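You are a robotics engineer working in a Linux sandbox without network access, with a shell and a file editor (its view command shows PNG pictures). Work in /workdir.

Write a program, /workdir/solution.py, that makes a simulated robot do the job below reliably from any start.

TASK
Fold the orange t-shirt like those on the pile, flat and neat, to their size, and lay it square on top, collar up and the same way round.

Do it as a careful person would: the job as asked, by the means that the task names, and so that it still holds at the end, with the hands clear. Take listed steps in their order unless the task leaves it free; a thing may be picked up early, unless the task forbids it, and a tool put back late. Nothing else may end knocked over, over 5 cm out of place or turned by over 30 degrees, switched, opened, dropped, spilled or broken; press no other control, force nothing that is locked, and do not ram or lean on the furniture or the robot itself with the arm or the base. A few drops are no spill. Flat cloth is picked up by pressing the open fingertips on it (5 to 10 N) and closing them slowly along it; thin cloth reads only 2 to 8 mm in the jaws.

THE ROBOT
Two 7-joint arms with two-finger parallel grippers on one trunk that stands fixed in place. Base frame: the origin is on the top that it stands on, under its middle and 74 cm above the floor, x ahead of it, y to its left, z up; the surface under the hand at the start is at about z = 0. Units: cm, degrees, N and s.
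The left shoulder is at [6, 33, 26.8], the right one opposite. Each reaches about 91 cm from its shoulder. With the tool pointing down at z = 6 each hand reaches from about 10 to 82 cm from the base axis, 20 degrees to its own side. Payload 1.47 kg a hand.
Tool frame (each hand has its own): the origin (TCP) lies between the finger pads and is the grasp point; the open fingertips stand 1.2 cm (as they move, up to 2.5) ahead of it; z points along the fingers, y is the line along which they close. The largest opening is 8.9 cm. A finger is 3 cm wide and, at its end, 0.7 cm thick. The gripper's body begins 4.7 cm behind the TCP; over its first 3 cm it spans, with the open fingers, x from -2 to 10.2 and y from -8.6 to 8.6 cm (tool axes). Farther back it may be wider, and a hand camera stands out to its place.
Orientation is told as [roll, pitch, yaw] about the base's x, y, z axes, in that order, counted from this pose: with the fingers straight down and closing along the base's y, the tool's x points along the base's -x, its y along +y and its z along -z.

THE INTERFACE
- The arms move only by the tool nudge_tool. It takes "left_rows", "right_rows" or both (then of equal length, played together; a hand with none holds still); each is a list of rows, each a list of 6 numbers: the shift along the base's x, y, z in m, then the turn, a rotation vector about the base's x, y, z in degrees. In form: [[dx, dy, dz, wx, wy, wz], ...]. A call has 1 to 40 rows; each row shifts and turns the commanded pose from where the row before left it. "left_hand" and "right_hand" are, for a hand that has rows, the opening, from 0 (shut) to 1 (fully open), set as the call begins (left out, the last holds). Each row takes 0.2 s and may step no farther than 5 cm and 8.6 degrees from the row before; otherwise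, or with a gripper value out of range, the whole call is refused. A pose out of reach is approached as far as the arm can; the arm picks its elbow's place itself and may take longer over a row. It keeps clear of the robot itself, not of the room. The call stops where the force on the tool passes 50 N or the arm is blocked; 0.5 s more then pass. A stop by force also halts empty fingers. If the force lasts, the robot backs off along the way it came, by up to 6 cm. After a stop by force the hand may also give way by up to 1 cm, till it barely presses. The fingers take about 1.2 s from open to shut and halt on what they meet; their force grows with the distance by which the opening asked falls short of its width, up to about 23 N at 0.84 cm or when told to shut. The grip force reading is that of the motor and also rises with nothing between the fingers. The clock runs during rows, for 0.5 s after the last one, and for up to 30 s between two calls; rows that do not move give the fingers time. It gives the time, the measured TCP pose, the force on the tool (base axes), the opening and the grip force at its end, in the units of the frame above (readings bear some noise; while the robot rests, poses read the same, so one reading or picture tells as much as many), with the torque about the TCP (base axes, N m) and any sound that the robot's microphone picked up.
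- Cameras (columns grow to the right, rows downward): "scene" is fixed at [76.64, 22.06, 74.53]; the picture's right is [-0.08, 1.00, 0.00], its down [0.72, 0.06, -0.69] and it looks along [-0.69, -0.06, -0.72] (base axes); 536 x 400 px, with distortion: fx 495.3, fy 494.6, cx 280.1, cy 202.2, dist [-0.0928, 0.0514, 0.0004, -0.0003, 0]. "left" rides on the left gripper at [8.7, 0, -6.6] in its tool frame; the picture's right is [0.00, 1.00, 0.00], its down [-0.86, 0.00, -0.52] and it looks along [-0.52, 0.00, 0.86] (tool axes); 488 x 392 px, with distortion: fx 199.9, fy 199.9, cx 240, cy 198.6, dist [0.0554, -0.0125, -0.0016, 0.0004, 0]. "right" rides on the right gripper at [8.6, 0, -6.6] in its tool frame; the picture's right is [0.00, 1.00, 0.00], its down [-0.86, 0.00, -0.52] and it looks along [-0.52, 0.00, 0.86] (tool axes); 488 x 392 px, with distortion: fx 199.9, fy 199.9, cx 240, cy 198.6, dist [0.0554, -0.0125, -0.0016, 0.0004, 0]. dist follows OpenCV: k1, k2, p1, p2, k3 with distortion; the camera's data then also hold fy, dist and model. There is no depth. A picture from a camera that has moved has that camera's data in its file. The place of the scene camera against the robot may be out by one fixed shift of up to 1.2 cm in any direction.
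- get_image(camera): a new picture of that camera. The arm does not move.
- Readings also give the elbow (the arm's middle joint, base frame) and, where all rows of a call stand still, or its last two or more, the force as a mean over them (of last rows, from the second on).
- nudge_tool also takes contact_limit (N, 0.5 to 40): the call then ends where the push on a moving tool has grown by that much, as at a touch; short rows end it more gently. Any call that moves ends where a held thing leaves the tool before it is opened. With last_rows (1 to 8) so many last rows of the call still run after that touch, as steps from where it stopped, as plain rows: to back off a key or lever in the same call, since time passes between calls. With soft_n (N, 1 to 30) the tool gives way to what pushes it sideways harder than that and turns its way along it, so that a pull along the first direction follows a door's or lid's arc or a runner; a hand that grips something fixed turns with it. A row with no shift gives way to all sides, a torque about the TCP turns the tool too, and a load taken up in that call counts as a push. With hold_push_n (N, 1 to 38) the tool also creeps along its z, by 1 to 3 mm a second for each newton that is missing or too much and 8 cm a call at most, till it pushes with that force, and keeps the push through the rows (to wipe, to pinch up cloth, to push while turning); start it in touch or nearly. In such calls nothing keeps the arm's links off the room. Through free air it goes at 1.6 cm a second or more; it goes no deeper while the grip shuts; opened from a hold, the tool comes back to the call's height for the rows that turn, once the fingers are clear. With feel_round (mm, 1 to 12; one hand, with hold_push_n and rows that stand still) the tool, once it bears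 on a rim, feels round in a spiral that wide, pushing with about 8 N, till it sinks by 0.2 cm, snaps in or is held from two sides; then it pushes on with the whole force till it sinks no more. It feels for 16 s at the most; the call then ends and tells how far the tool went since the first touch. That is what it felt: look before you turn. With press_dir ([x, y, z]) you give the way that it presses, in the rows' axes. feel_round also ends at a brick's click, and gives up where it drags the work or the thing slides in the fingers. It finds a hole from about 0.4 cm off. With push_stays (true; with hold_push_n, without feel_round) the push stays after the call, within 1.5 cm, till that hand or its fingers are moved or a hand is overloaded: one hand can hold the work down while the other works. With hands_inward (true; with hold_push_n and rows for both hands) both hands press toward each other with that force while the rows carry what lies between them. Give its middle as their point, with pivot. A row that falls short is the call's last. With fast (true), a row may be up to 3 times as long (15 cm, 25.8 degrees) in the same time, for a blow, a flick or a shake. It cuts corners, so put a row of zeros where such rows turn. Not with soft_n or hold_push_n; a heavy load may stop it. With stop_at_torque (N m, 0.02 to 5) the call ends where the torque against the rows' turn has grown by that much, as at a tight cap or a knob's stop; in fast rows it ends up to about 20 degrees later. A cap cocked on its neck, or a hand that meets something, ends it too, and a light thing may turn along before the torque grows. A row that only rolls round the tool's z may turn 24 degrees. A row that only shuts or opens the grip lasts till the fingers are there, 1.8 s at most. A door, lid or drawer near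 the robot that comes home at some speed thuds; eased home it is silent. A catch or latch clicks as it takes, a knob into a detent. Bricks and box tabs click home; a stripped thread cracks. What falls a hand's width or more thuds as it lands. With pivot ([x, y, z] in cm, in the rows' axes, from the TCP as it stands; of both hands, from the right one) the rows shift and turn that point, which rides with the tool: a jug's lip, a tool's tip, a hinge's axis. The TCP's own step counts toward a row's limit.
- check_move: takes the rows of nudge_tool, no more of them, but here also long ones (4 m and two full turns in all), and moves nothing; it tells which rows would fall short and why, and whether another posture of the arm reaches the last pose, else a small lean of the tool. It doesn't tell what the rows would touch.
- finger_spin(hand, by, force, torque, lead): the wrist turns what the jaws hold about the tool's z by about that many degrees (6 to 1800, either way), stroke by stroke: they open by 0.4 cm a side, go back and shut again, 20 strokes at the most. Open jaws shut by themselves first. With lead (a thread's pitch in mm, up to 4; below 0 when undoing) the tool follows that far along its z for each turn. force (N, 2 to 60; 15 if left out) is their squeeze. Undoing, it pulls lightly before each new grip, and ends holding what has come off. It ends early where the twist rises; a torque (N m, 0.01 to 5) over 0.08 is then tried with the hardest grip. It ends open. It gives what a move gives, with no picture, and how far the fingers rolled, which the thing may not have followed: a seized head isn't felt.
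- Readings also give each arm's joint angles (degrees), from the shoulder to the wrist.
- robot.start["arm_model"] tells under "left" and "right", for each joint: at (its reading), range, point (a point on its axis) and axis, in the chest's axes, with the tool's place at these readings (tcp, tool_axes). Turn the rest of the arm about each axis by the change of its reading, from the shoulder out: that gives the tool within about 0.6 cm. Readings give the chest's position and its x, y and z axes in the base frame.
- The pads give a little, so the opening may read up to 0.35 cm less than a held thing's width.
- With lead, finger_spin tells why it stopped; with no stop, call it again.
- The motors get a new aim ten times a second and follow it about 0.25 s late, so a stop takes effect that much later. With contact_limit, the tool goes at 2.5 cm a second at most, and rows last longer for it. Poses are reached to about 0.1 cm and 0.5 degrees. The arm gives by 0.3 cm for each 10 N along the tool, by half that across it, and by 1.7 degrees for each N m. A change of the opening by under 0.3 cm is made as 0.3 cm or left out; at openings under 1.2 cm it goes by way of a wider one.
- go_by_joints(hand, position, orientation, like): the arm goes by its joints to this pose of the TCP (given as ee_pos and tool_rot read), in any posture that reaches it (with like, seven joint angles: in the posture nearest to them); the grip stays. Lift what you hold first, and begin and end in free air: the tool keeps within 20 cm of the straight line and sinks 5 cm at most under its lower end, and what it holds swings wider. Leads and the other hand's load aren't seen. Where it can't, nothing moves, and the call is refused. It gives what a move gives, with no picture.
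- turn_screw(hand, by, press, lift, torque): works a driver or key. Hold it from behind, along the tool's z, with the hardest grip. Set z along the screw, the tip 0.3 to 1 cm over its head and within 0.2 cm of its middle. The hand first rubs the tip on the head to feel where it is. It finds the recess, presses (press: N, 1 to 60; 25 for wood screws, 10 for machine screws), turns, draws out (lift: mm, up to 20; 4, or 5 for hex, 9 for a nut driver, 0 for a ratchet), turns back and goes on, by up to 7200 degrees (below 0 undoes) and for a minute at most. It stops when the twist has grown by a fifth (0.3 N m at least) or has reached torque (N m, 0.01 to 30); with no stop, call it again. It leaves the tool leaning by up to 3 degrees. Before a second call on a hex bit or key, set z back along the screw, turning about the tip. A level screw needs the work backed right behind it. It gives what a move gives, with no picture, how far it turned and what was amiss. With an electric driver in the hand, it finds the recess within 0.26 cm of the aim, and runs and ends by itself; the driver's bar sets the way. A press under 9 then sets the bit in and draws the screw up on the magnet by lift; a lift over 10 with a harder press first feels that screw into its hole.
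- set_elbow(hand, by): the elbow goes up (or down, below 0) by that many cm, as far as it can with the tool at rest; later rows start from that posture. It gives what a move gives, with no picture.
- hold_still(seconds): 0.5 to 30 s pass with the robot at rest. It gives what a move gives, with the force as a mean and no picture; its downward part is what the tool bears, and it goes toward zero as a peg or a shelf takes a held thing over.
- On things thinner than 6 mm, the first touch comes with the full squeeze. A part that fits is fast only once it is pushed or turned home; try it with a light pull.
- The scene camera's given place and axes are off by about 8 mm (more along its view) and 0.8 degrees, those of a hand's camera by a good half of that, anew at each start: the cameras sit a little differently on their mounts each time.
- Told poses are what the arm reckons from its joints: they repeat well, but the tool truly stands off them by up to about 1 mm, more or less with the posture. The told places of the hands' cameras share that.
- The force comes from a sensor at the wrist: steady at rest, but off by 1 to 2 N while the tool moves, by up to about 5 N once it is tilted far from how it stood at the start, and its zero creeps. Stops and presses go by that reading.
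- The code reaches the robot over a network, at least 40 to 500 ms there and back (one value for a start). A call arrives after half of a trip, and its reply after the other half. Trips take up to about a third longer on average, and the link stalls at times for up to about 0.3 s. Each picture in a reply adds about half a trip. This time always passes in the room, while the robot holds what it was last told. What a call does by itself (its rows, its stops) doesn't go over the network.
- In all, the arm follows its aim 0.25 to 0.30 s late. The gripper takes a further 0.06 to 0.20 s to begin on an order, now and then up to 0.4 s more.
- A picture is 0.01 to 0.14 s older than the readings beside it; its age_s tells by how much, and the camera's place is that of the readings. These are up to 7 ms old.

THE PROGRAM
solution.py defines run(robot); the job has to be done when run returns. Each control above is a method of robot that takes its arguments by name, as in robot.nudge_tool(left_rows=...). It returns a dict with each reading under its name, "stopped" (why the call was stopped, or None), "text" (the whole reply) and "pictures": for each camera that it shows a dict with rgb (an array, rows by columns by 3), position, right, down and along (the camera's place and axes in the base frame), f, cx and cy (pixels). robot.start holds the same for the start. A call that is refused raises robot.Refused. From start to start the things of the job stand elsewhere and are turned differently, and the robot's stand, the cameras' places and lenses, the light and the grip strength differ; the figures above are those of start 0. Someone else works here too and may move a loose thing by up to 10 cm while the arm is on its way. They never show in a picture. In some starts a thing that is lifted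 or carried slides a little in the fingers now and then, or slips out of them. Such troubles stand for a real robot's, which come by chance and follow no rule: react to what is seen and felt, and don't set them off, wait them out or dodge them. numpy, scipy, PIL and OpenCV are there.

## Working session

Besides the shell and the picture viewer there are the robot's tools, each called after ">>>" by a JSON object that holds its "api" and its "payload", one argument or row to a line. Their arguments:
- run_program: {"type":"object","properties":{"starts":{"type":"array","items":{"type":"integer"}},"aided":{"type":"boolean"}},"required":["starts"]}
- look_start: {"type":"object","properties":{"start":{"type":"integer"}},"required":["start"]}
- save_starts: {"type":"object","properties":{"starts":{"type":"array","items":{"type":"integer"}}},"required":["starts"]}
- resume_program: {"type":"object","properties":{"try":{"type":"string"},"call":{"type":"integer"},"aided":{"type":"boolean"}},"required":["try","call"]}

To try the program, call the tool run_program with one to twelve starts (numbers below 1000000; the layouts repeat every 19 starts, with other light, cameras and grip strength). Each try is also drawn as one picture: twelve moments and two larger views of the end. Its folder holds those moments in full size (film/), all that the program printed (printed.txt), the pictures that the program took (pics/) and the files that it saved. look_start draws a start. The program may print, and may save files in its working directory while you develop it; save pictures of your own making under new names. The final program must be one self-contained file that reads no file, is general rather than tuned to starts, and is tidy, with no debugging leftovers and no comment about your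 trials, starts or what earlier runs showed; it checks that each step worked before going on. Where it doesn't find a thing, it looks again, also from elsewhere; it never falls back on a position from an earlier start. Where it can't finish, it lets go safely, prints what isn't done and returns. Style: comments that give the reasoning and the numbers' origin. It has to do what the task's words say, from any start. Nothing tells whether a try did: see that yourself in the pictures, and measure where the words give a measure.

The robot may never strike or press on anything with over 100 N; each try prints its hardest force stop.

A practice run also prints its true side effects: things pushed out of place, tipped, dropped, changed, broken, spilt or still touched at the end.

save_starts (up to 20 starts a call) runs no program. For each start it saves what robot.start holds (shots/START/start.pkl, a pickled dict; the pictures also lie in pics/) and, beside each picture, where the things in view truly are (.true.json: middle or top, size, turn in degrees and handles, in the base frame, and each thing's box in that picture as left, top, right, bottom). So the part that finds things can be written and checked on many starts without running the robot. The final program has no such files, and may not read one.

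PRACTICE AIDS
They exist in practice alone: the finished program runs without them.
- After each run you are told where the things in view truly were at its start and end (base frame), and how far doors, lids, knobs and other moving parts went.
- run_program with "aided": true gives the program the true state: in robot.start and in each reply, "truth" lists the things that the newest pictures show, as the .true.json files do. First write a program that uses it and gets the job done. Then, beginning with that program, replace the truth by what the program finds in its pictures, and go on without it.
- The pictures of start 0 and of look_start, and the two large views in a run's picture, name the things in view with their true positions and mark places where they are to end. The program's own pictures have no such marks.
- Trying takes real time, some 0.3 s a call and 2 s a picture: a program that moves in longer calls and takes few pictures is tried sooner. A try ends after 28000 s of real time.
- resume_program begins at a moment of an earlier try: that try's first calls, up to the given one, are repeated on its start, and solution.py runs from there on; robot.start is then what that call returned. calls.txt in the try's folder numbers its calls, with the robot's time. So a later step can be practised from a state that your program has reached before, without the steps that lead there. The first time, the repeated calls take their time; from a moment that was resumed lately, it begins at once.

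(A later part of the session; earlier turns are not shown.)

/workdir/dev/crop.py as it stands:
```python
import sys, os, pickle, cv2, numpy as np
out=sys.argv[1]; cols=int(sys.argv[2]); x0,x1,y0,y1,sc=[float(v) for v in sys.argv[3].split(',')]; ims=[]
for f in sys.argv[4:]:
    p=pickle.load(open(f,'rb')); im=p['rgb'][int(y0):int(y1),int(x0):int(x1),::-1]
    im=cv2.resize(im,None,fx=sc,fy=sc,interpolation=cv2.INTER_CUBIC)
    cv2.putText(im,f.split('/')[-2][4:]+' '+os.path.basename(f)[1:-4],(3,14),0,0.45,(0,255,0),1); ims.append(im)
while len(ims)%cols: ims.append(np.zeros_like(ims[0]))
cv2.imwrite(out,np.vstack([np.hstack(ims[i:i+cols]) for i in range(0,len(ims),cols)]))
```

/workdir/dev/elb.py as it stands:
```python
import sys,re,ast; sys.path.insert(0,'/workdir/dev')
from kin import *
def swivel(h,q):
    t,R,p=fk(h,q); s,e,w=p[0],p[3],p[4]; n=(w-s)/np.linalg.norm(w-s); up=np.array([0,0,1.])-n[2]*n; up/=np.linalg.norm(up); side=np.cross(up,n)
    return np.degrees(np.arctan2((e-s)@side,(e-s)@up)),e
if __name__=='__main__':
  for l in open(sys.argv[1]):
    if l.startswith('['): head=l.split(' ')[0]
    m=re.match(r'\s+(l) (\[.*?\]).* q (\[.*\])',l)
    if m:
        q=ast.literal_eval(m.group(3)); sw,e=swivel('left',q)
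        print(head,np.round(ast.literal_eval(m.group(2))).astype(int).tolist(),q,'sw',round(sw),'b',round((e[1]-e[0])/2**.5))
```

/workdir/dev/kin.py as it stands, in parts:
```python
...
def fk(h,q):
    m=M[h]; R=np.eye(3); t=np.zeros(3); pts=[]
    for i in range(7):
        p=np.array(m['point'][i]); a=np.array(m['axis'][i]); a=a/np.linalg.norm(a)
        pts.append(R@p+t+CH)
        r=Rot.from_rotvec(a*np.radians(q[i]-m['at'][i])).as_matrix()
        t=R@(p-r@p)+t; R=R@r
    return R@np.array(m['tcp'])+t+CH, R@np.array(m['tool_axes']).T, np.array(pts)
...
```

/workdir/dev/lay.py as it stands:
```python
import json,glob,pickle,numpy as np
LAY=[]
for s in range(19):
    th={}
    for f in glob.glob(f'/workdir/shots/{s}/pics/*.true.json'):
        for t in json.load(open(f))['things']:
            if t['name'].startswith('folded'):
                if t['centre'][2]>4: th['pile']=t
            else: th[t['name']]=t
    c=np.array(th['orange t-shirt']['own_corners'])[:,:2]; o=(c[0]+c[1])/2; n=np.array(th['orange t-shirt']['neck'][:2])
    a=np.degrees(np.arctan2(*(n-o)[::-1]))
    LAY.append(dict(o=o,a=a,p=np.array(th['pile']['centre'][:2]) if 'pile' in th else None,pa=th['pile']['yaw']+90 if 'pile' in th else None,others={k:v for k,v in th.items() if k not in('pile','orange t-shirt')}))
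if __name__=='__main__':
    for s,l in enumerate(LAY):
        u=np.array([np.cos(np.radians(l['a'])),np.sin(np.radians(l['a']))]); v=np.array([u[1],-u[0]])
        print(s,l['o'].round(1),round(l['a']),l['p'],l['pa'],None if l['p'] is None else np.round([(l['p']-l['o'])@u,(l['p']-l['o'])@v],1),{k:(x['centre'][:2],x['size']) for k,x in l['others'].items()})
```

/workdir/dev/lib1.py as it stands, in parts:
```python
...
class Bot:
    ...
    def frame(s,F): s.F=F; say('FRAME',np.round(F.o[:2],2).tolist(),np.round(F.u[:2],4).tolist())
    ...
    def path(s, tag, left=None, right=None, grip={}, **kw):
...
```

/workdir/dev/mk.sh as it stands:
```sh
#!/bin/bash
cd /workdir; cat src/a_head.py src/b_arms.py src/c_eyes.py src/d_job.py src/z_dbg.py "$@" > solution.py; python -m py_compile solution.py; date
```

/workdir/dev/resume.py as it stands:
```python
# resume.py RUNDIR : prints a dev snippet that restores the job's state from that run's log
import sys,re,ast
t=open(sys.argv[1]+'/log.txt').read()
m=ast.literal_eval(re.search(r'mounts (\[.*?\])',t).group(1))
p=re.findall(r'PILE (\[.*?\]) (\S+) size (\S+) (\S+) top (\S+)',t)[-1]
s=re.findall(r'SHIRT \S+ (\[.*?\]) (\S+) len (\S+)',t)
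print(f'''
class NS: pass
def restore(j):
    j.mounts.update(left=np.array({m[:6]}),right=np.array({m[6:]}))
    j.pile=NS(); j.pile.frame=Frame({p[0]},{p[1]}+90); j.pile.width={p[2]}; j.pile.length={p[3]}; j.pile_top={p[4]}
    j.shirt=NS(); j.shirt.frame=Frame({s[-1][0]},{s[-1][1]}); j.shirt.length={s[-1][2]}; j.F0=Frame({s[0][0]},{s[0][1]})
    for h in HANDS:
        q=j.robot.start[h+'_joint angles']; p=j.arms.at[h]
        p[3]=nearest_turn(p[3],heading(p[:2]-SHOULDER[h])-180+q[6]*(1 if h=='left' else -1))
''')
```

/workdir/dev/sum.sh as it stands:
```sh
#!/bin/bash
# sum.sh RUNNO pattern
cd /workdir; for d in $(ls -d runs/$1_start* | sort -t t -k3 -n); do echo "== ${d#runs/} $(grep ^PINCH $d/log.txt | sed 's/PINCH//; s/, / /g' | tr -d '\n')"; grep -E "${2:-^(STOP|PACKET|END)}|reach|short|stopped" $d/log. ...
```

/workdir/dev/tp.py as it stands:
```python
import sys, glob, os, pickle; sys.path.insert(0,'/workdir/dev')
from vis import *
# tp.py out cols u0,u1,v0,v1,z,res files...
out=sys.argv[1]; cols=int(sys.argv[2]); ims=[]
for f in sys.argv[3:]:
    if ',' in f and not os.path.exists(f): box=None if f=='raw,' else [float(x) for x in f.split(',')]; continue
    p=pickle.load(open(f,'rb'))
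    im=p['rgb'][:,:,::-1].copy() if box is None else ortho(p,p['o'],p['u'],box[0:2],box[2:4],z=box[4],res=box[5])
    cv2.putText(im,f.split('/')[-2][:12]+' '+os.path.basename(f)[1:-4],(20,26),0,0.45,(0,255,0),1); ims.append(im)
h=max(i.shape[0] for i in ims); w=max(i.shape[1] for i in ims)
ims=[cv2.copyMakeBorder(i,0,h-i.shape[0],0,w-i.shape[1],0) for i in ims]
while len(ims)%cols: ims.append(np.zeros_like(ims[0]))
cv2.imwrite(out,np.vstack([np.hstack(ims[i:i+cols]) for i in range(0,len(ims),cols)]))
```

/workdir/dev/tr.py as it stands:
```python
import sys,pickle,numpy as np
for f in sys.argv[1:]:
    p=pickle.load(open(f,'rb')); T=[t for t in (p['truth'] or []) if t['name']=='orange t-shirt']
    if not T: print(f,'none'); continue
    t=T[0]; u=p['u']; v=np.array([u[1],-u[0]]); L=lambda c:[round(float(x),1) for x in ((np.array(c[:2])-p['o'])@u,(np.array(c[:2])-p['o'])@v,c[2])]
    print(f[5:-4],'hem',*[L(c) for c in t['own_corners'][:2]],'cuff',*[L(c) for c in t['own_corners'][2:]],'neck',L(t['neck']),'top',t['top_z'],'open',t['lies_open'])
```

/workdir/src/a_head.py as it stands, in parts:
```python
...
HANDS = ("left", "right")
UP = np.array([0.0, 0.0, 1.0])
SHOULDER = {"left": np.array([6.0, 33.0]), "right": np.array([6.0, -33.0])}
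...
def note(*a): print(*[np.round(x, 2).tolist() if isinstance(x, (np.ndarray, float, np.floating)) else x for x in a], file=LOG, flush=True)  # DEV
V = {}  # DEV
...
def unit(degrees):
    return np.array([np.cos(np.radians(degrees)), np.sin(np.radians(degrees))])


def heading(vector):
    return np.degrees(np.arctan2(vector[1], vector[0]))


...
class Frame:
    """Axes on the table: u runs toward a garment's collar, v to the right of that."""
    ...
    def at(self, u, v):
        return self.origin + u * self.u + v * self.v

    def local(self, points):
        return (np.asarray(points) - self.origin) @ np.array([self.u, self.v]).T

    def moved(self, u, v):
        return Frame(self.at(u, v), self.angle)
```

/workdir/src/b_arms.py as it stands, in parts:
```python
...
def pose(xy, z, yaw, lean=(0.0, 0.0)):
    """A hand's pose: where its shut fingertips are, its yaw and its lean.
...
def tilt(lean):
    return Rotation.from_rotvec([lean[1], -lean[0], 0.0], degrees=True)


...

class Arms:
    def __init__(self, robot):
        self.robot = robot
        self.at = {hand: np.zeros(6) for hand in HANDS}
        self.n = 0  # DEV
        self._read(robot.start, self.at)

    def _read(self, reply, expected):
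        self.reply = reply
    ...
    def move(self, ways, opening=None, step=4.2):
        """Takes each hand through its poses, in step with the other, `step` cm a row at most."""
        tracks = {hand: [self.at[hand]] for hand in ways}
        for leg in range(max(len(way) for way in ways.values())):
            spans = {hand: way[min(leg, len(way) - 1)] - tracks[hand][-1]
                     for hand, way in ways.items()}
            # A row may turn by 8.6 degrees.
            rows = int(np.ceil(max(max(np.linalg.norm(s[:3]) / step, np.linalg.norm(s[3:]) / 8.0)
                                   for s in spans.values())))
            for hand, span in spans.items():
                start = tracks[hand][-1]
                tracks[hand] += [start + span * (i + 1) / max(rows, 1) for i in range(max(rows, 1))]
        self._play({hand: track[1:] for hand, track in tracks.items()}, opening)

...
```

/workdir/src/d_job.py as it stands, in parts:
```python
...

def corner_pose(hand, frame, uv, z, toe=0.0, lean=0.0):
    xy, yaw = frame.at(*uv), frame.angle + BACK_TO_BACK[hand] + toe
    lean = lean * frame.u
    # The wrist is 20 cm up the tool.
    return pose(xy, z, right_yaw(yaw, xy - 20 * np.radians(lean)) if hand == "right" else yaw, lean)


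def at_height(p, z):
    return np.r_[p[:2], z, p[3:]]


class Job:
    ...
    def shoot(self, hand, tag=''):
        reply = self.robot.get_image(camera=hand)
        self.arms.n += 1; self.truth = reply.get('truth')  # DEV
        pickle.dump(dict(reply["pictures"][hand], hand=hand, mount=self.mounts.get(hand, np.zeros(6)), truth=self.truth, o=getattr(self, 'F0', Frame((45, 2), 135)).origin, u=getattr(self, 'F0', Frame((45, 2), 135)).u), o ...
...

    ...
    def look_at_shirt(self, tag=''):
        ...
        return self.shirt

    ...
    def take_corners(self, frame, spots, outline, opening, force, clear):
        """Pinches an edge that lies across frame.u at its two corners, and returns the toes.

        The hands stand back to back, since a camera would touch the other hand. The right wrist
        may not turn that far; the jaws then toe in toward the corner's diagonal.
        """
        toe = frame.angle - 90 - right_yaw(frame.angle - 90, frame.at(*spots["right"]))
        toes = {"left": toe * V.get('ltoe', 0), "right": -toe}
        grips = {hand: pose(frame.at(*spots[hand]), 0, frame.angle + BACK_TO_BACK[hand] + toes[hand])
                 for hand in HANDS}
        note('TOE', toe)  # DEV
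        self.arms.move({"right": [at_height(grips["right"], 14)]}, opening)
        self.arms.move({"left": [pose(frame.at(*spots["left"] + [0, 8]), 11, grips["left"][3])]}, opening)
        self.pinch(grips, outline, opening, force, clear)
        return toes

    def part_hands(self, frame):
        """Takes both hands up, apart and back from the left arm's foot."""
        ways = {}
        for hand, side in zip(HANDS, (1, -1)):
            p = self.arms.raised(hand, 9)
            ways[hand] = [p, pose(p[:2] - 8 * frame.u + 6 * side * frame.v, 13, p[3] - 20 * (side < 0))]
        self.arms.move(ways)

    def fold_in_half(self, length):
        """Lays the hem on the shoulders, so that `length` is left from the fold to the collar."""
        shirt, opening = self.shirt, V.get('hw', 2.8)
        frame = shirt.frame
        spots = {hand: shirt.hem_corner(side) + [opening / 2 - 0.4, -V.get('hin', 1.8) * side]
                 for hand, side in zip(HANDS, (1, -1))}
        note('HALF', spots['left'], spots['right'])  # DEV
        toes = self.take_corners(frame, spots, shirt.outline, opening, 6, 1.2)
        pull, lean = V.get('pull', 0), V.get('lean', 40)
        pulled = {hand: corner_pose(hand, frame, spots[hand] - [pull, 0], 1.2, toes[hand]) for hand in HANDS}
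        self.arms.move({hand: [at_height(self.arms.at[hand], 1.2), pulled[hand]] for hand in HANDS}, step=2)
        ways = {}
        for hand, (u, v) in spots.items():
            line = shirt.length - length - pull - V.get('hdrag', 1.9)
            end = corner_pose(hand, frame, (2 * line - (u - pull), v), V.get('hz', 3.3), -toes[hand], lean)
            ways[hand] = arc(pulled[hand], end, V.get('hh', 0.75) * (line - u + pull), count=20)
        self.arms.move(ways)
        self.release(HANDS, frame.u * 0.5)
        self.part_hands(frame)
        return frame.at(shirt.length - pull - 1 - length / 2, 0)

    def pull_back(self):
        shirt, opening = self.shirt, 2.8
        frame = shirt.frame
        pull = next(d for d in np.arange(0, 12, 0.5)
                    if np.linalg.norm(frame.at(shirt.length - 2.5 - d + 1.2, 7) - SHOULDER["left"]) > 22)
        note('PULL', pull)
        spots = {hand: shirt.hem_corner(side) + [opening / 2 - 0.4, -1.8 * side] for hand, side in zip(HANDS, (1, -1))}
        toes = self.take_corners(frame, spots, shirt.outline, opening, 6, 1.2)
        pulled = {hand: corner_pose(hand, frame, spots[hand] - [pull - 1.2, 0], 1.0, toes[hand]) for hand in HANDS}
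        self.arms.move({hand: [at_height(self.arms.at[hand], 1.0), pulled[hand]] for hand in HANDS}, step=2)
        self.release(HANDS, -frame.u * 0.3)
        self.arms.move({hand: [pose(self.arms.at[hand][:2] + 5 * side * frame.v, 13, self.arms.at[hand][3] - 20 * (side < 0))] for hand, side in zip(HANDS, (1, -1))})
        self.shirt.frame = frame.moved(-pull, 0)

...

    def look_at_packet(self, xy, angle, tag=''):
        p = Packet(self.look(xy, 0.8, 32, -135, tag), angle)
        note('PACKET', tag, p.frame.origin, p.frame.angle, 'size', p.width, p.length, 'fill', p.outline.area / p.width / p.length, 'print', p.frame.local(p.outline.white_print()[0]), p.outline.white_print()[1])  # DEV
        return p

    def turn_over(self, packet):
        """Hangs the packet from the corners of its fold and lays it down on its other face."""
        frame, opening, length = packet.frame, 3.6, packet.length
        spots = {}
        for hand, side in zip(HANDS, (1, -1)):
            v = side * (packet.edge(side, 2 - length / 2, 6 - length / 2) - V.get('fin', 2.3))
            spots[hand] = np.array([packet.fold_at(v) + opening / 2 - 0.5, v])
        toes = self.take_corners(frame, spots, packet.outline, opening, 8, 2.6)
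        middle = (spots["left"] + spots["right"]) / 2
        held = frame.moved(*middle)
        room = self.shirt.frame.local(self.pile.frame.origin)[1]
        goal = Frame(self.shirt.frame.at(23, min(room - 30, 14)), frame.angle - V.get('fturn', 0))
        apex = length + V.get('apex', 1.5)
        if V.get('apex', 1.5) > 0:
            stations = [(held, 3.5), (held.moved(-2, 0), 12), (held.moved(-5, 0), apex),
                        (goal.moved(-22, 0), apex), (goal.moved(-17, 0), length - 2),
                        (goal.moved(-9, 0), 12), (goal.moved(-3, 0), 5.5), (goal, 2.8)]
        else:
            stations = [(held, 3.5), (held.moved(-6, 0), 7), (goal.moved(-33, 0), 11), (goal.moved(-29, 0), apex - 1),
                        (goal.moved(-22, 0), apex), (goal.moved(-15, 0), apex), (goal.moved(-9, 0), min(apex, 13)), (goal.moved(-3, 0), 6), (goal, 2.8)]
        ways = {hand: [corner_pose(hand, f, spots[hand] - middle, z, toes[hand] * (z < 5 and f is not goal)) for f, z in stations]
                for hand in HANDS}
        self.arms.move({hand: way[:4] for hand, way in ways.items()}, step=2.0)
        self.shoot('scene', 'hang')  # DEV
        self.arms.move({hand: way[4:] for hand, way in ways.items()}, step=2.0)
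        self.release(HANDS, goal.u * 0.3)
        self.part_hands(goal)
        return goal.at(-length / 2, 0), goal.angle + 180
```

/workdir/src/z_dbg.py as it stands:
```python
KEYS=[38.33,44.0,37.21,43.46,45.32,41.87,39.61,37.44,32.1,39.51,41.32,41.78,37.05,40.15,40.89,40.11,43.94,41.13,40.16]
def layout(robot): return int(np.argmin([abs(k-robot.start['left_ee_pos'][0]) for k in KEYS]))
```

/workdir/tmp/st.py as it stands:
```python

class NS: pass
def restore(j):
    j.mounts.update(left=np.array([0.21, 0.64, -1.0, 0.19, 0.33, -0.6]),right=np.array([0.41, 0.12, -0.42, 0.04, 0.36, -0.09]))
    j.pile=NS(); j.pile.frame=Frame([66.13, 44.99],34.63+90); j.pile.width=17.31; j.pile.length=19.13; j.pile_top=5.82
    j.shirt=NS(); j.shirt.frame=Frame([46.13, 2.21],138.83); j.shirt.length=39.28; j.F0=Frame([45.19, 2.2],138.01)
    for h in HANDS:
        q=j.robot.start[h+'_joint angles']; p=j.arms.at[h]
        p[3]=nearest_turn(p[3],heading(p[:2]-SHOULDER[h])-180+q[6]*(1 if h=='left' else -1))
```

View /workdir/tmp/a.png

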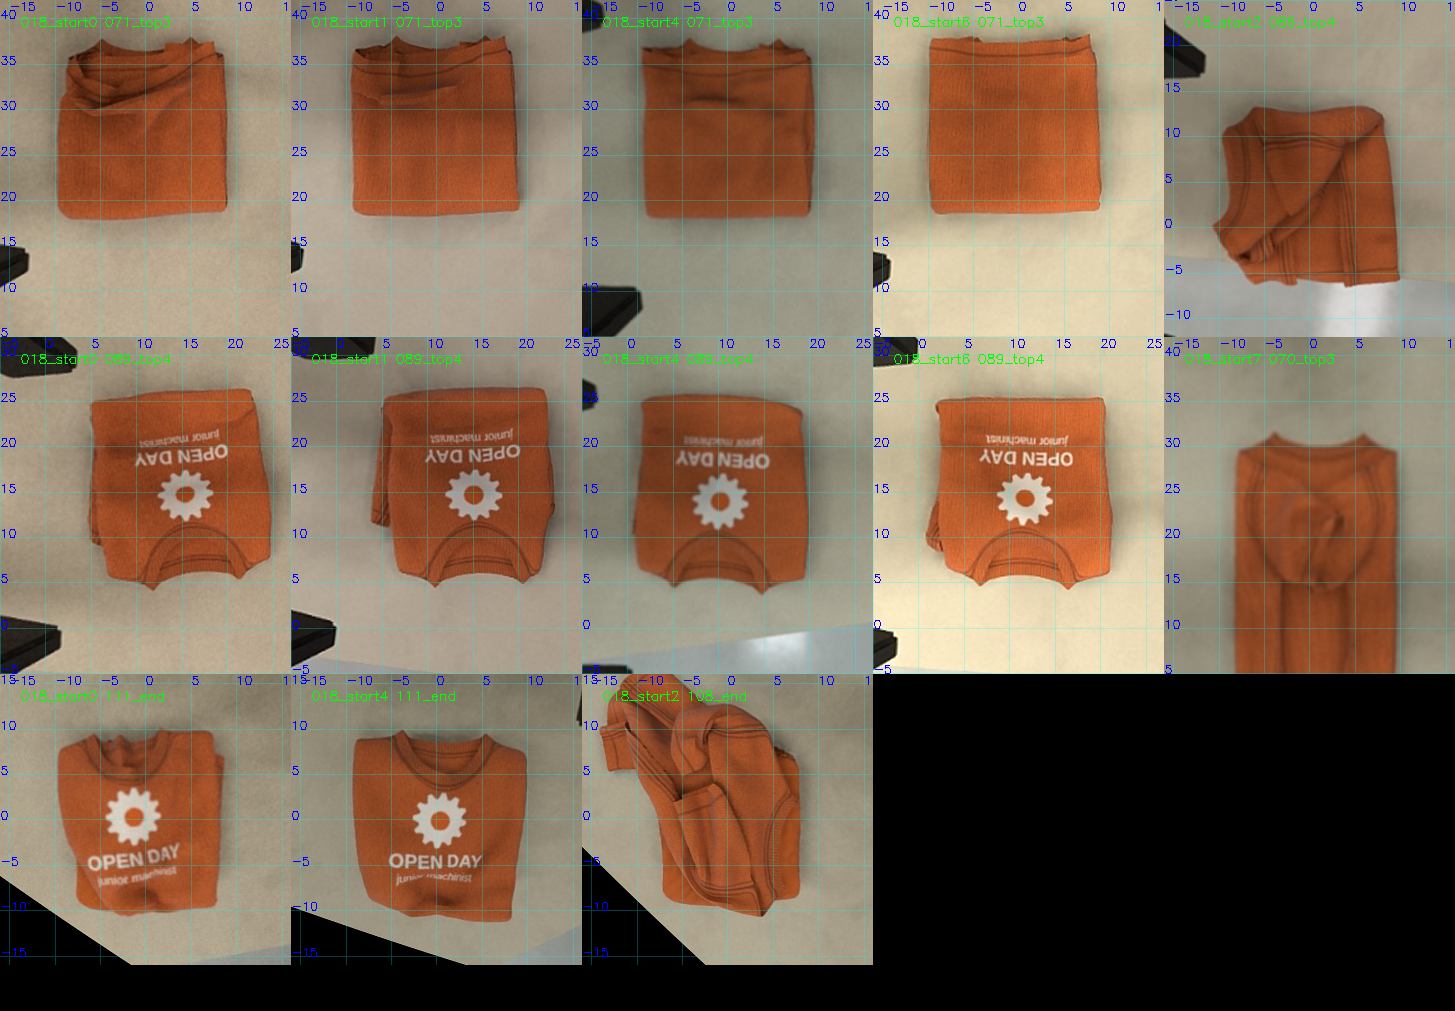

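```bash
cd /workdir && tail -4 runs/018_start5/log.txt | cut -c1-150; tail -3 runs/018_start1/log.txt | cut -c1-130;  python - <<'E'
import sys,glob,re,ast; sys.path.insert(0,'/workdir/dev')
from elb import *
from lay import LAY
def B(q):
    t,R,p=fk('left',q); return [(p[i][1]-p[i][0])/2**.5 for i in (2,3)],p
for f in sorted(glob.glob('runs/01[1-8]*/log.txt')):
    L=open(f).read().split('\n'); best=None
    for i,l in enumerate(L):
        m=re.match(r'\s+l (\[.*?\]).* q (\[.*\])',l)
        if m:
            q=ast.literal_eval(m.group(2)); b,p=B(q); hit='outside' in L[i-1]
            if hit or max(b)>33.5: print(f[5:-8],'HIT' if hit else '',L[i-1][:5],m.group(1)[:18],q,np.round(b,1),p[2].round(0),round(swivel('left',q)[0]))
E
```

```text
     r [37.1, -2.2, 11.8, -225.2, 0.1, -0.3] F [-0.1, -0.1, 0.1] w 2.75 g 0.0 q [8, 0, 36, 131, 0, 48, 90]
[41] t=83.0 real=369 rows=14 open=2.8 {} stopped in row 14 (left hand): the arm was blocked (upper arm on something outside); the commanded pose is no
     l [16.7, 11.1, 9.3, -202.6, 0.2, 0.6] F [-0.3, 0.1, -0.1] w 2.75 g 0.1 q [24, -49, 44, 166, 37, 59, 12]
STOP stopped in row 14 (left hand): the arm was blocked (upper arm on something outside); the commanded pose is now the measured one
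[99] t=191.2 real=1313 rows=34 open=None {}  left hand out of reach, approached as far as the arm can: row 33 (row 33: the arm is 
     l [66.3, 73.4, 2.2, -244.3, 0.2, 0.2] F [0.3, 0.4, -0.1] w 0.56 g 28.4 q [-33, 76, -2, 25, 2, 78, -98]
STOP the left hand fell short of its aim
011_start0  [11 s [28.3, -5.0, 6.5] [27, -39, 28, 177, 27, 41, 12] [36.6 32.4] [-10.  41.  50.] -18
011_start1  [11 s [28.2, -5.0, 6.5] [20, -35, 40, 173, 34, 40, 14] [34.3 29.9] [-10.  39.  51.] -22
011_start11  [11 s [28.2, -8.7, 6.5] [27, -35, 37, 173, 32, 40, 16] [35.1 30.8] [-9. 41. 51.] -21
011_start2  [11 s [28.2, -4.5, 6.6] [22, -36, 33, 175, 29, 40, 12] [34.9 30.5] [-10.  39.  51.] -19
011_start5  [11 s [28.2, -6.3, 6.6] [16, -41, 28, 178, 27, 42, -2] [35.9 31.6] [-12.  38.  49.] -19
011_start6  [11 s [28.3, -6.0, 6.5] [30, -36, 32, 175, 30, 40, 17] [35.7 31.5] [-9. 42. 51.] -19
011_start7  [11 s [28.2, -5.0, 6.5] [25, -35, 27, 175, 25, 39, 18] [34.9 30.5] [-9. 40. 51.] -16
013_start1  [36]  [21.7, 16.6, 4.3,  [19, -37, 36, 174, 32, 42, 12] [34.9 30.5] [-11.  39.  50.] -22
013_start1  [41]  [11.4, 2.8, 9.0, - [25, -36, 56, 156, 38, 52, 38] [35.3 31.6] [-10.  40.  51.] -32
013_start11  [36]  [22.5, 18.1, 4.1,  [20, -37, 31, 176, 28, 40, 7] [35.1 30.7] [-11.  39.  50.] -19
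013_start11  [41]  [11.7, 4.5, 8.9, - [29, -38, 51, 159, 37, 52, 34] [36.4 32.8] [-10.  42.  50.] -31
013_start7  [36]  [22.8, 18.9, 4.2,  [21, -37, 26, 177, 24, 40, 14] [35.2 30.8] [-10.  39.  50.] -16
013_start7  [41]  [13.4, 4.2, 8.9, - [29, -33, 48, 158, 32, 50, 41] [34.4 30.5] [-8. 41. 51.] -26
013_start9  [43]  [13.1, 3.1, 9.0, - [26, -33, 52, 156, 34, 50, 33] [34.2 30.3] [-8. 40. 51.] -28
015_start0  [36]  [21.9, 18.7, 4.2,  [21, -40, 30, 177, 28, 42, 6] [36.3 32. ] [-12.  40.  49.] -20
015_start0  [41]  [10.8, 5.5, 9.0, - [31, -42, 51, 161, 40, 55, 33] [38.1 34.7] [-11.  43.  49.] -35
015_start1  [36]  [21.8, 16.4, 4.2,  [19, -37, 36, 174, 33, 41, 11] [34.9 30.5] [-11.  39.  50.] -22
015_start1  [41]  [11.4, 2.9, 9.0, - [25, -35, 56, 156, 37, 52, 38] [34.9 31.1] [-9. 40. 51.] -31
015_start10  [43]  [14.8, 4.7, 9.0, - [19, -39, 55, 158, 39, 54, 28] [35.7 31.7] [-11.  39.  50.] -34
015_start11  [36]  [22.6, 17.9, 4.2,  [20, -36, 30, 175, 27, 40, 7] [34.7 30.3] [-10.  39.  51.] -18
015_start11  [41]  [11.7, 4.6, 9.0, - [29, -37, 51, 159, 36, 53, 34] [36.  32.4] [-9. 42. 50.] -30
015_start2  [36]  [22.1, 17.7, 4.1,  [20, -38, 33, 176, 30, 41, 8] [35.4 31.1] [-11.  39.  50.] -20
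015_start2  [41]  [11.4, 4.1, 9.0, - [27, -38, 54, 158, 38, 53, 34] [36.2 32.6] [-10.  41.  50.] -33
015_start3  [43]  [14.1, 5.5, 9.0, - [21, -42, 55, 159, 41, 56, 25] [37.  33.2] [-12.  40.  49.] -36
015_start4  [38]  [23.0, 17.3, 4.2,  [20, -34, 31, 174, 27, 39, -3] [33.9 29.4] [-9. 39. 51.] -17
015_start4  [43]  [9.4, 6.6, 9.1, -2 [36, -45, 50, 163, 40, 57, 24] [39.5 36.6] [-11.  45.  48.] -37
015_start4  [44]  [9.2, 6.6, 2.8, -2 [31, -31, 61, 166, 46, 39, 23] [33.7 30.5] [-7. 41. 52.] -27
015_start6  [36]  [20.7, 16.8, 4.3,  [26, -39, 31, 176, 29, 42, 12] [36.5 32.3] [-11.  41.  50.] -20
015_start6  [41]  [9.8, 3.3, 8.9, -1 [32, -36, 52, 158, 36, 51, 39] [35.9 32.4] [-9. 42. 51.] -30
015_start7  [36]  [22.6, 18.8, 4.2,  [21, -38, 27, 177, 25, 40, 14] [35.6 31.2] [-11.  39.  50.] -17
015_start7  [41]  [13.5, 4.3, 9.0, - [29, -34, 49, 158, 33, 50, 41] [34.8 31. ] [-8. 41. 51.] -27
015_start8  [43]  [14.3, 6.6, 9.0, - [25, -42, 50, 161, 39, 55, 21] [37.5 33.8] [-12.  41.  49.] -34
015_start9  [43]  [12.8, 3.4, 8.9, - [28, -33, 51, 157, 33, 50, 33] [34.3 30.5] [-8. 40. 51.] -27
016_start0  [36]  [21.8, 18.9, 4.2,  [21, -41, 30, 177, 29, 43, 6] [36.6 32.4] [-12.  40.  49.] -20
016_start0  [41]  [10.6, 5.8, 9.0, - [32, -43, 51, 161, 39, 55, 33] [38.6 35.3] [-11.  44.  48.] -36
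016_start0  [91]  [32.5, 27.7, 12.1, [49, -43, -38, 160, -30, 59, 58] [39.  35.8] [-7. 48. 48.] 30
016_start0 HIT [98]  [32.7, 26.6, 13.5, [50, -42, -35, 158, -27, 61, 62] [38.6 35.2] [-7. 48. 49.] 28
016_start1  [36]  [21.9, 16.5, 4.2,  [19, -36, 36, 174, 32, 41, 11] [34.6 30.1] [-10.  39.  51.] -21
016_start1  [41]  [11.6, 2.8, 9.0, - [25, -35, 56, 156, 37, 52, 38] [34.9 31.1] [-9. 40. 51.] -31
016_start1  [80]  [24.2, 19.1, 21.2, [37, -51, 0, 155, 0, 76, -86] [41.6 38.4] [-12.  47.  45.] 0
016_start3  [41]  [14.0, 5.9, 9.0, - [21, -43, 54, 160, 41, 56, 25] [37.3 33.6] [-13.  40.  48.] -37
016_start7  [36]  [22.7, 18.7, 4.2,  [21, -38, 27, 176, 25, 40, 14] [35.6 31.2] [-11.  39.  50.] -17
016_start7  [41]  [13.6, 4.1, 9.0, - [28, -34, 49, 158, 33, 50, 41] [34.8 30.9] [-8. 41. 51.] -27
016_start7  [68]  [32.4, 31.5, 13.0, [9, -38, -6, 162, -5, 55, 64] [33.7 30.7] [-12.  36.  50.] 5
016_start7  [91]  [31.8, 28.3, 11.9, [35, -40, -26, 163, -20, 56, 55] [37.6 34.5] [-9. 44. 49.] 19
016_start7 HIT [98]  [29.1, 28.6, 9.1,  [26, -41, -18, 170, -15, 52, 59] [37.3 34.2] [-11.  41.  49.] 13
017_start0 HIT [29]  [40.0, 55.9, 2.4,  [-109, 31, 74, 138, -48, 43, -6] [32.7 31.6] [ 1. 47. 52.] 30
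018_start0  [36]  [21.9, 19.0, 4.2,  [22, -40, 28, 178, 27, 42, 7] [36.4 32.2] [-11.  40.  49.] -18
018_start0  [41]  [10.5, 5.7, 9.0, - [33, -42, 50, 161, 38, 55, 34] [38.3 35. ] [-10.  44.  49.] -34
018_start1  [36]  [21.9, 16.3, 4.1,  [19, -36, 37, 174, 33, 41, 11] [34.6 30.1] [-10.  39.  51.] -22
018_start1  [41]  [11.5, 2.9, 8.9, - [25, -36, 56, 156, 38, 52, 37] [35.3 31.6] [-10.  40.  51.] -32
018_start2  [36]  [21.8, 17.8, 4.2,  [20, -39, 33, 176, 31, 42, 8] [35.8 31.5] [-11.  39.  50.] -21
018_start2  [41]  [11.5, 4.1, 9.0, - [28, -38, 53, 158, 38, 53, 36] [36.3 32.7] [-10.  41.  50.] -32
018_start3  [41]  [14.3, 5.6, 9.0, - [20, -42, 55, 159, 41, 56, 24] [36.9 33. ] [-12.  40.  49.] -36
018_start4  [36]  [22.9, 17.4, 4.2,  [20, -35, 30, 175, 27, 39, -3] [34.3 29.8] [-10.  39.  51.] -17
018_start4  [41]  [9.4, 6.6, 9.0, -2 [36, -45, 50, 163, 40, 57, 24] [39.5 36.6] [-11.  45.  48.] -37
018_start5  [36]  [24.9, 23.4, 4.1,  [10, -39, 24, 178, 23, 41, -8] [34.2 29.9] [-12.  36.  50.] -16
018_start5 HIT [41]  [16.7, 11.1, 9.3,  [24, -49, 44, 166, 37, 59, 12] [39.7 36.1] [-14.  42.  46.] -37
018_start6  [34]  [22.3, 19.0, 2.2,  [21, -33, 29, 178, 28, 34, 6] [33.7 29.1] [-9. 39. 51.] -16
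018_start6  [36]  [20.3, 16.8, 4.2,  [28, -39, 29, 177, 28, 41, 14] [36.7 32.6] [-10.  42.  50.] -19
018_start6  [41]  [9.9, 3.6, 9.0, -1 [35, -35, 49, 158, 34, 50, 39] [35.6 32.2] [-8. 43. 51.] -28
018_start7  [36]  [22.7, 19.0, 4.2,  [21, -38, 27, 177, 25, 40, 14] [35.6 31.2] [-11.  39.  50.] -17
018_start7  [41]  [13.5, 4.1, 9.0, - [29, -33, 48, 158, 33, 50, 41] [34.4 30.5] [-8. 41. 51.] -26
```

```bash
cd /workdir && python - <<'E'
s=open('src/b_arms.py').read()
s=s.replace('''class Arms:''','''def within_reach(hand, p):
    """Leans a hand about its fingertips, as far as its wrist needs to stay in a good range.

    By the arm's model the wrist is 27 cm up the tool, and the arm is stretched with it 63 cm
    from the shoulder (plus an offset of 7.6). Close in, the elbow backs out behind the
    shoulder, where the left arm has the wall: the inner bound keeps it within 10 cm.
    """
    outward = unit(heading(p[:2] - SHOULDER[hand]))
    wrist = p[:3] + 27 * tilt(p[4:]).apply(UP)
    radius = (wrist[:2] - SHOULDER[hand]) @ outward
    inner = np.interp(p[2], [1, 3, 6, 9, 13, 21], [19, 23.5, 29, 33, 35, 36])
    outer = 7.6 + np.sqrt(63 ** 2 - (wrist[2] - 26.8) ** 2)
    excess = radius - np.clip(radius, inner, outer)
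    return np.r_[p[:4], p[4:] + np.degrees(excess / 27) * outward]


class Arms:''')
s=s.replace('''            spans = {hand: way[min(leg, len(way) - 1)] - tracks[hand][-1]
                     for hand, way in ways.items()}
            # A row may turn by 8.6 degrees.
            rows = int(np.ceil(max(max(np.linalg.norm(s[:3]) / step, np.linalg.norm(s[3:]) / 8.0)
                                   for s in spans.values())))
            for hand, span in spans.items():
                start = tracks[hand][-1]
                tracks[hand] += [start + span * (i + 1) / max(rows, 1) for i in range(max(rows, 1))]
''','''            ends = {hand: way[min(leg, len(way) - 1)] for hand, way in ways.items()}
            for rows in itertools.count(1):
                legs = {hand: [within_reach(hand, p) for p in np.linspace(tracks[hand][-1], end, rows + 1)[1:]]
                        for hand, end in ends.items()}
                steps = np.concatenate([np.diff(tracks[hand][-1:] + legs[hand], axis=0) for hand in ways])
                # A row may turn by 8.6 degrees.
                if rows == 90 or (np.linalg.norm(steps[:, :3], axis=1).max() <= step
                                  and np.linalg.norm(steps[:, 3:], axis=1).max() <= 8.0):
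                    break
            for hand in ways:
                tracks[hand] += legs[hand]
''')
open('src/b_arms.py','w').write(s)
E
cat > tmp/r.py <<'E'
def run(robot):
    j=Job(robot); a=j.arms; F=Frame((52,-3),138); y=F.angle-270
    def P(h,v,lv,z=12,lu=0): return pose(F.at(0,v),z,y,lv*F.v+lu*F.u)
    a.move({'right':[P('right',-7,35,25)],'left':[P('left',20,0,25)]},2.8)
    for lr,ll,lu in ((35,0,0),(28,0,0),(20,0,0),(12,-10,0),(20,-10,40),(0,0,0)):
        a.move({'right':[P('right',-7,lr,12,lu)],'left':[P('left',14,ll,12,lu)]})
        r=robot.check_move(left_rows=[np.r_[-F.v*0.005,0,0,0,0].tolist()]*26)
        print(lr,ll,lu,r['text'][:260].replace('\n',' '))
E
dev/mk.sh tmp/r.py
```

```text
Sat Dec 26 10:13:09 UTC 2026
```

>>> {"api": "run_program", "payload": {
  "starts": [0],
  "aided": true
}}

```text
start 0: the program ran to its end; ended at 16 s after 13 calls; force stops 0; side effects: none; picture: runs/019_start0/film.png
truly, at the start (base frame, cm): orange t-shirt middle [30.0, 15.9, 0.2], its own corners (two of the hem, then the upper outer ends) [[55.3, 13.5, 0.2], [35.2, -8.9, 0.3], [7.1, 5.6, 0.3], [37.8, 39.8, 0.3]], the middle of its top edge [16.6, 28.0, 0.2], 100% lying open; folded orange t-shirt middle [65.9, 45.1, 5.1], turned 34.0 degrees; folded orange t-shirt middle [65.8, 45.6, 3.0], turned 35.0 degrees; folded orange t-shirt middle [65.8, 44.7, 1.0], turned 33.0 degrees
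truly, at the end (base frame, cm): orange t-shirt middle [30.0, 15.9, 0.2], its own corners (two of the hem, then the upper outer ends) [[55.3, 13.5, 0.2], [35.2, -8.9, 0.3], [7.1, 5.6, 0.3], [37.8, 39.8, 0.3]], the middle of its top edge [16.6, 28.0, 0.2], 100% lying open; folded orange t-shirt middle [65.9, 45.1, 5.1], turned 34.0 degrees; folded orange t-shirt middle [65.8, 44.7, 1.0], turned 33.0 degrees; folded orange t-shirt middle [65.8, 45.6, 3.0], turned 35.0 degrees
35 0 0 every row is in reach
28 0 0 every row is in reach
20 0 0 every row is in reach
12 -10 0 every row is in reach
20 -10 40 every row is in reach
0 0 0 every row is in reach
```

```bash
cd /workdir && cat > tmp/r.py <<'E'
def run(robot):
    j=Job(robot); a=j.arms; F=Frame((52,-3),138); y=F.angle-270
    def P(h,v,lv,z=12,lu=0,t=0): return pose(F.at(0,v),z,y+t,lv*F.v+lu*F.u)
    a.move({'right':[P('right',-7,35,25)],'left':[P('left',20,0,25)]},2.8)
    for lr,ll,lu,tr,tl in ((30,0,0,0,0),(20,0,0,0,0),(10,-10,0,0,0),(20,-10,40,0,0),(0,0,0,0,0),(0,0,0,20,0),(0,0,0,-20,0)):
        a.move({'right':[P('right',-7,lr,12,lu,tr)],'left':[P('left',14,ll,12,lu,tl)]})
        r=robot.nudge_tool(left_rows=[np.r_[-F.v*0.004,0,0,0,0].tolist()]*30,contact_limit=3); a._read(r,a.at)
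        print(lr,ll,lu,tr,tl,'gap',round(F.local(a.at['left'][:2])[1]-F.local(a.at['right'][:2])[1],1),(r['stopped'] or '')[:60],r['left_force'])
        a.move({'left':[P('left',14,ll,12,lu,tl)]})
E
dev/mk.sh tmp/r.py
```

```text
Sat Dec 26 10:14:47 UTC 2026
```

>>> {"api": "run_program", "payload": {
  "starts": [0],
  "aided": true
}}

```text
start 0: the program crashed; ended at 42 s after 13 calls; force stops 0; side effects: none; picture: runs/020_start0/film.png
truly, at the start (base frame, cm): orange t-shirt middle [30.0, 15.9, 0.2], its own corners (two of the hem, then the upper outer ends) [[55.3, 13.5, 0.2], [35.2, -8.9, 0.3], [7.1, 5.6, 0.3], [37.8, 39.8, 0.3]], the middle of its top edge [16.6, 28.0, 0.2], 100% lying open; folded orange t-shirt middle [65.9, 45.1, 5.1], turned 34.0 degrees; folded orange t-shirt middle [65.8, 45.6, 3.0], turned 35.0 degrees; folded orange t-shirt middle [65.8, 44.7, 1.0], turned 33.0 degrees
truly, at the end (base frame, cm): orange t-shirt middle [30.0, 15.9, 0.2], its own corners (two of the hem, then the upper outer ends) [[55.3, 13.5, 0.2], [35.2, -8.9, 0.3], [7.1, 5.6, 0.3], [37.8, 39.8, 0.3]], the middle of its top edge [16.6, 28.0, 0.2], 100% lying open; folded orange t-shirt middle [65.9, 45.1, 5.1], turned 34.0 degrees; folded orange t-shirt middle [65.8, 44.7, 1.0], turned 33.0 degrees; folded orange t-shirt middle [65.8, 45.6, 3.0], turned 35.0 degrees
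30 0 0 0 0 gap 9.0  [1.1, 1.4, 0.7]
20 0 0 0 0 gap 11.8 stopped in row 26 (left hand): the force on the tool changed [0.1, 0.2, 0.4]
10 -10 0 0 0 gap 12.0 stopped in row 25 (left hand): the force on the tool changed [0.3, 0.4, 0.0]
20 -10 40 0 0 gap 8.8  [0.0, 0.0, -0.1]
Traceback (most recent call last):
  File "solution.py", line 713, in run
    a.move({'left':[P('left',14,ll,12,lu,tl)]})
    ~~~~~~^^^^^^^^^^^^^^^^^^^^^^^^^^^^^^^^^^^^^
  File "solution.py", line 163, in move
    self._play({hand: track[1:] for hand, track in tracks.items()}, opening)
    ~~~~~~~~~~^^^^^^^^^^^^^^^^^^^^^^^^^^^^^^^^^^^^^^^^^^^^^^^^^^^^^^^^^^^^^^
  File "solution.py", line 146, in _play
    raise Trouble(f"the {hand} hand fell short of its aim")
<run_path>.Trouble: the left hand fell short of its aim
```

```bash
cd /workdir && tail -5 runs/020_start0/log.txt | cut -c1-260
```

```text
[8] t=33.7 real=49 rows=6 open=None {} 
     r [47.4, -8.1, 12.0, -132.1, -16.0, 41.6] F [0.2, 0.2, -0.3] w 2.77 g 0.1 q [12, 15, -1, 120, 49, 65, -67]
     l [61.1, 7.5, 12.0, -132.1, -19.1, 9.1] F [0.2, 1.0, 0.5] w 2.81 g 0.1 q [19, 70, 32, 21, -28, 112, 78]
[9] t=42.0 real=62 rows=3 open=None {}  left hand out of reach, approached as far as the arm can: row 3 (row 3: the arm is stretched; short by 4.1 cm and 1.0 degrees)
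     l [58.4, 4.5, 11.9, -132.0, -21.0, 10.6] F [0.4, 0.2, 0.5] w 2.81 g 0.1 q [24, 69, 21, 22, -17, 113, 80]
```

```bash
cd /workdir && python - <<'E'
s=open('src/b_arms.py').read()
a=s.index('    outward = unit(heading(p[:2] - SHOULDER[hand]))'); b=s.index('class Arms:')
s=s[:a]+'''    outward, p = unit(heading(p[:2] - SHOULDER[hand])), p.copy()
    inner = np.interp(p[2], [1, 3, 6, 9, 13, 21], [11.5, 16, 21.5, 25.5, 27.5, 28.5])
    for _ in range(4):
        wrist = p[:3] + tilt(p[4:]).apply(np.r_[-7.6 * outward, 27]) - np.r_[SHOULDER[hand], 26.8]
        excess = max(np.linalg.norm(wrist) - 63, 0) - max(inner - wrist[:2] @ outward, 0)
        p[4:] += np.degrees(excess / 27) * outward
    return p


'''+s[b:]
open('src/b_arms.py','w').write(s)
s=open('src/d_job.py').read()
a=s.index('    def pull_back'); b=s.index('    def look_at_packet'); s=s[:a]+s[b:]
s=s.replace('''def corner_pose(hand, frame, uv, z, toe=0.0, lean=0.0):
''','''def corner_pose(hand, frame, uv, z, toe=0.0, lean=0.0, apart=9):
    if V.get('same'):
        return pose(frame.at(*uv), z, frame.angle - 270, lean * frame.u - np.sign(uv[1]) * apart * frame.v)
''')
s=s.replace('''        note('TOE', toe)  # DEV
''','''        if V.get('same'):
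            for hand in HANDS:
                spots[hand][1] = np.sign(spots[hand][1]) * max(abs(spots[hand][1]), 7.3)
            grips = {hand: corner_pose(hand, frame, spots[hand], 0, apart=6) for hand in HANDS}
''')
s=s.replace("end = corner_pose(hand, frame, (2 * line - (u - pull), v),","end = corner_pose(hand, frame, (2 * line - (u - pull), v + np.sign(v) * V.get('spread', 0.4)),")
s=s.replace("spots[hand] - [pull, 0], 1.2, toes[hand]) for hand in HANDS}","spots[hand] + [0, np.sign(spots[hand][1]) * V.get('spread', 0.4)], 1.5, toes[hand]) for hand in HANDS}")
s=s.replace("self.arms.move({hand: [at_height(self.arms.at[hand], 1.2), pulled[hand]] for hand in HANDS}, step=2)","self.arms.move({hand: [pulled[hand]] for hand in HANDS}, step=2)")
s=s.replace("p[3] - 20 * (side < 0))]","p[3] - 20 * (p[3] > -45))]")
s=s.replace('''        self.arms.move({hand: way[:4] for hand, way in ways.items()}, step=2.0)
        self.shoot('scene', 'hang')  # DEV
        self.arms.move({hand: way[4:] for hand, way in ways.items()}, step=2.0)
''','''        if V.get('film'):  # DEV
            for k in range(1, len(stations)): self.arms.move({hand: way[k - (k == 1):k + 1] for hand, way in ways.items()}, step=2.0); self.shoot('left', 'flip')  # DEV
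        else: self.arms.move(ways, step=V.get('fstep', 2.0))
''')
s=s.replace("V.get('apex', 1.5)","V.get('apex', -6)")
s=s.replace("(goal.moved(-33, 0), 11), (goal.moved(-29, 0), apex - 1)","(goal.moved(-33, 0), min(11, apex - 2)), (goal.moved(-29, 0), apex - 1)")
open('src/d_job.py','w').write(s)
E
sed -n '/def turn_over/,$p' src/d_job.py
cat > tmp/r.py <<'E'
def run(robot):
    V.update(same=1,film=1,apex=-8)
    j=Job(robot); restore(j)
    try:
        s=j.look_at_shirt('top2')
        p=j.look_at_packet(j.fold_in_half(20.2),s.frame.angle,'top3')
        p=j.look_at_packet(*j.turn_over(p),'top4')
    except Trouble as e: print('STOP',e); note('STOP',e)
E
python dev/resume.py runs/018_start0 > tmp/st.py; dev/mk.sh tmp/st.py tmp/r.py
```

```text
    def turn_over(self, packet):
        """Hangs the packet from the corners of its fold and lays it down on its other face."""
        frame, opening, length = packet.frame, 3.6, packet.length
        spots = {}
        for hand, side in zip(HANDS, (1, -1)):
            v = side * (packet.edge(side, 2 - length / 2, 6 - length / 2) - V.get('fin', 2.3))
            spots[hand] = np.array([packet.fold_at(v) + opening / 2 - 0.5, v])
        toes = self.take_corners(frame, spots, packet.outline, opening, 8, 2.6)
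        middle = (spots["left"] + spots["right"]) / 2
        held = frame.moved(*middle)
        room = self.shirt.frame.local(self.pile.frame.origin)[1]
        goal = Frame(self.shirt.frame.at(23, min(room - 30, 14)), frame.angle - V.get('fturn', 0))
        apex = length + V.get('apex', -6)
        if V.get('apex', -6) > 0:
            stations = [(held, 3.5), (held.moved(-2, 0), 12), (held.moved(-5, 0), apex),
                        (goal.moved(-22, 0), apex), (goal.moved(-17, 0), length - 2),
                        (goal.moved(-9, 0), 12), (goal.moved(-3, 0), 5.5), (goal, 2.8)]
        else:
            stations = [(held, 3.5), (held.moved(-6, 0), 7), (goal.moved(-33, 0), min(11, apex - 2)), (goal.moved(-29, 0), apex - 1),
                        (goal.moved(-22, 0), apex), (goal.moved(-15, 0), apex), (goal.moved(-9, 0), min(apex, 13)), (goal.moved(-3, 0), 6), (goal, 2.8)]
        ways = {hand: [corner_pose(hand, f, spots[hand] - middle, z, toes[hand] * (z < 5 and f is not goal)) for f, z in stations]
                for hand in HANDS}
        if V.get('film'):  # DEV
            for k in range(1, len(stations)): self.arms.move({hand: way[k - (k == 1):k + 1] for hand, way in ways.items()}, step=2.0); self.shoot('left', 'flip')  # DEV
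        else: self.arms.move(ways, step=V.get('fstep', 2.0))
        self.release(HANDS, goal.u * 0.3)
        self.part_hands(goal)
        return goal.at(-length / 2, 0), goal.angle + 180

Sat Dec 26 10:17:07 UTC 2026
```

>>> {"api": "resume_program", "payload": {
  "try": "018_start0",
  "call": 53,
  "aided": true
}}

```text
start 0: the program ran to its end; ended at 184 s after 50 calls; force stops 0; side effects: none; picture: runs/021_start0/film.png
truly, at the start (base frame, cm): orange t-shirt middle [30.0, 15.9, 0.2], its own corners (two of the hem, then the upper outer ends) [[55.3, 13.5, 0.2], [35.2, -8.9, 0.3], [7.1, 5.6, 0.3], [37.8, 39.8, 0.3]], the middle of its top edge [16.6, 28.0, 0.2], 100% lying open; folded orange t-shirt middle [65.9, 45.1, 5.1], turned 34.0 degrees; folded orange t-shirt middle [65.8, 45.6, 3.0], turned 35.0 degrees; folded orange t-shirt middle [65.8, 44.7, 1.0], turned 33.0 degrees
truly, at the end (base frame, cm): orange t-shirt middle [41.8, 25.1, 1.3], its own corners (two of the hem, then the upper outer ends) [[50.2, 22.3, 0.3], [46.4, 15.7, 0.6], [45.2, 27.3, 1.0], [40.7, 21.0, 1.9]], the middle of its top edge [49.5, 19.2, 0.4], 28% lying open
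```

```bash
cd /workdir && dev/sum.sh 021; python dev/tr.py runs/021_start*/*top[34].pkl | cut -c1-140; grep -E '^     [lr]' runs/021_start0/log.txt | awk '{print}' | sed -n '8,22p' | cut -c1-100; python dev/tp.py tmp/a.png 5 5,42,-16,16,0.8,0.11 runs/021_start0/*top3.pkl -5,32,-5,27,1.2,0.11 runs/021_start0/*top4.pkl; python dev/crop.py tmp/b.png 4 40,448,40,330,0.85 runs/021_start0/*flip.pkl; python - <<'E'
import cv2,numpy as np
a=cv2.imread('/workdir/tmp/a.png'); b=cv2.imread('/workdir/tmp/b.png'); w=min(a.shape[1],b.shape[1]); cv2.imwrite('/workdir/tmp/a.png',np.vstack([a[:,:w],b[:,:w]]))
E
```

```text
== 021_start0  [0.33 0.53] [0.69 0.76]
PACKET top3 [23.66, 21.35] 139.9 size 18.25 20.03 fill 0.94 print [-0.21, 0.01] 0.0
PACKET top4 [42.46, 24.41] 322.32 size 18.06 19.9 fill 0.91 print [-1.61, -0.38] 28.540000915527344
021_start0/p019_top3 hem [39.0, 3.4, 0.2] [38.6, -4.5, 0.2] cuff [28.0, 3.9, 1.2] [27.5, -3.7, 1.2] neck [36.2, 0.0, 0.2] top 3.9 open 0.28
021_start0/p050_top4 hem [9.6, 18.1, 0.3] [8.0, 10.7, 0.6] cuff [16.7, 18.5, 1.0] [15.8, 10.8, 1.9] neck [8.1, 15.3, 0.4] top 3.4 open 0.28
     l [50.0, 8.3, 0.4, -130.5, -4.0, -4.7] F [-2.6, 1.6, 6.3] w 2.84 g 1.0 q [15, 25, 11, 119, 1, 3
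     r [40.6, -2.6, 0.3, -130.5, 3.9, 4.8] F [-1.5, -1.4, 7.2] w 2.84 g 0.6 q [33, 16, 7, 136, -2, 2
     l [50.0, 8.3, 0.4, -130.5, -4.0, -4.8] F [-1.5, 1.7, 5.6] w 0.33 g 22.8 q [15, 25, 11, 119, 1, 
     r [40.7, -2.5, 0.4, -130.4, 4.1, 4.8] F [-0.5, 1.2, 5.2] w 0.53 g 23.1 q [33, 16, 7, 136, -2, 2
     l [50.0, 8.3, 0.4, -130.5, -4.0, -4.8] F [-1.5, 1.6, 5.6] w 0.33 g 22.3 q [15, 25, 11, 119, 1, 
     r [40.7, -2.5, 0.4, -130.4, 4.1, 4.8] F [-0.7, 1.3, 5.2] w 0.53 g 22.6 q [33, 16, 7, 136, -2, 2
     l [50.1, 8.7, 1.2, -131.0, -6.0, -7.0] F [-0.9, -0.7, 0.3] w 0.33 g 23.0 q [12, 25, 13, 118, 4,
     r [40.2, -3.2, 1.1, -131.1, 5.9, 6.6] F [1.1, 1.6, 0.0] w 0.49 g 23.1 q [32, 13, 7, 140, -1, 17
     l [25.9, 29.8, 3.3, -130.8, -36.2, 19.5] F [-0.9, -0.9, 0.1] w 0.33 g 22.7 q [8, 7, 8, 144, -8,
     r [15.7, 18.1, 3.4, -130.7, -24.3, 32.9] F [1.2, 1.3, -0.1] w 0.49 g 23.5 q [38, 22, 33, 131, 7
     l [25.9, 29.8, 3.3, -130.8, -36.1, 19.4] F [-0.1, 0.4, 0.1] w 5.05 g 0.0 q [8, 6, 8, 144, -8, 6
     r [15.7, 18.1, 3.4, -130.7, -24.3, 32.9] F [0.0, 0.1, -0.1] w 5.05 g 0.1 q [38, 22, 33, 131, 73
     l [24.8, 30.8, 5.3, -130.8, -36.0, 19.4] F [-0.5, 0.3, -0.1] w 5.05 g 0.0 q [8, 1, 8, 147, -8, 
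     r [14.6, 19.1, 5.3, -130.7, -24.2, 32.9] F [0.2, 0.4, -0.2] w 5.05 g 0.1 q [40, 19, 33, 131, 71
     l [34.8, 30.2, 13.0, -130.6, -13.4, 1.3] F [-0.6, 0.2, -0.1] w 5.05 g 0.1 q [5, -17, 0, 145, 0,
```

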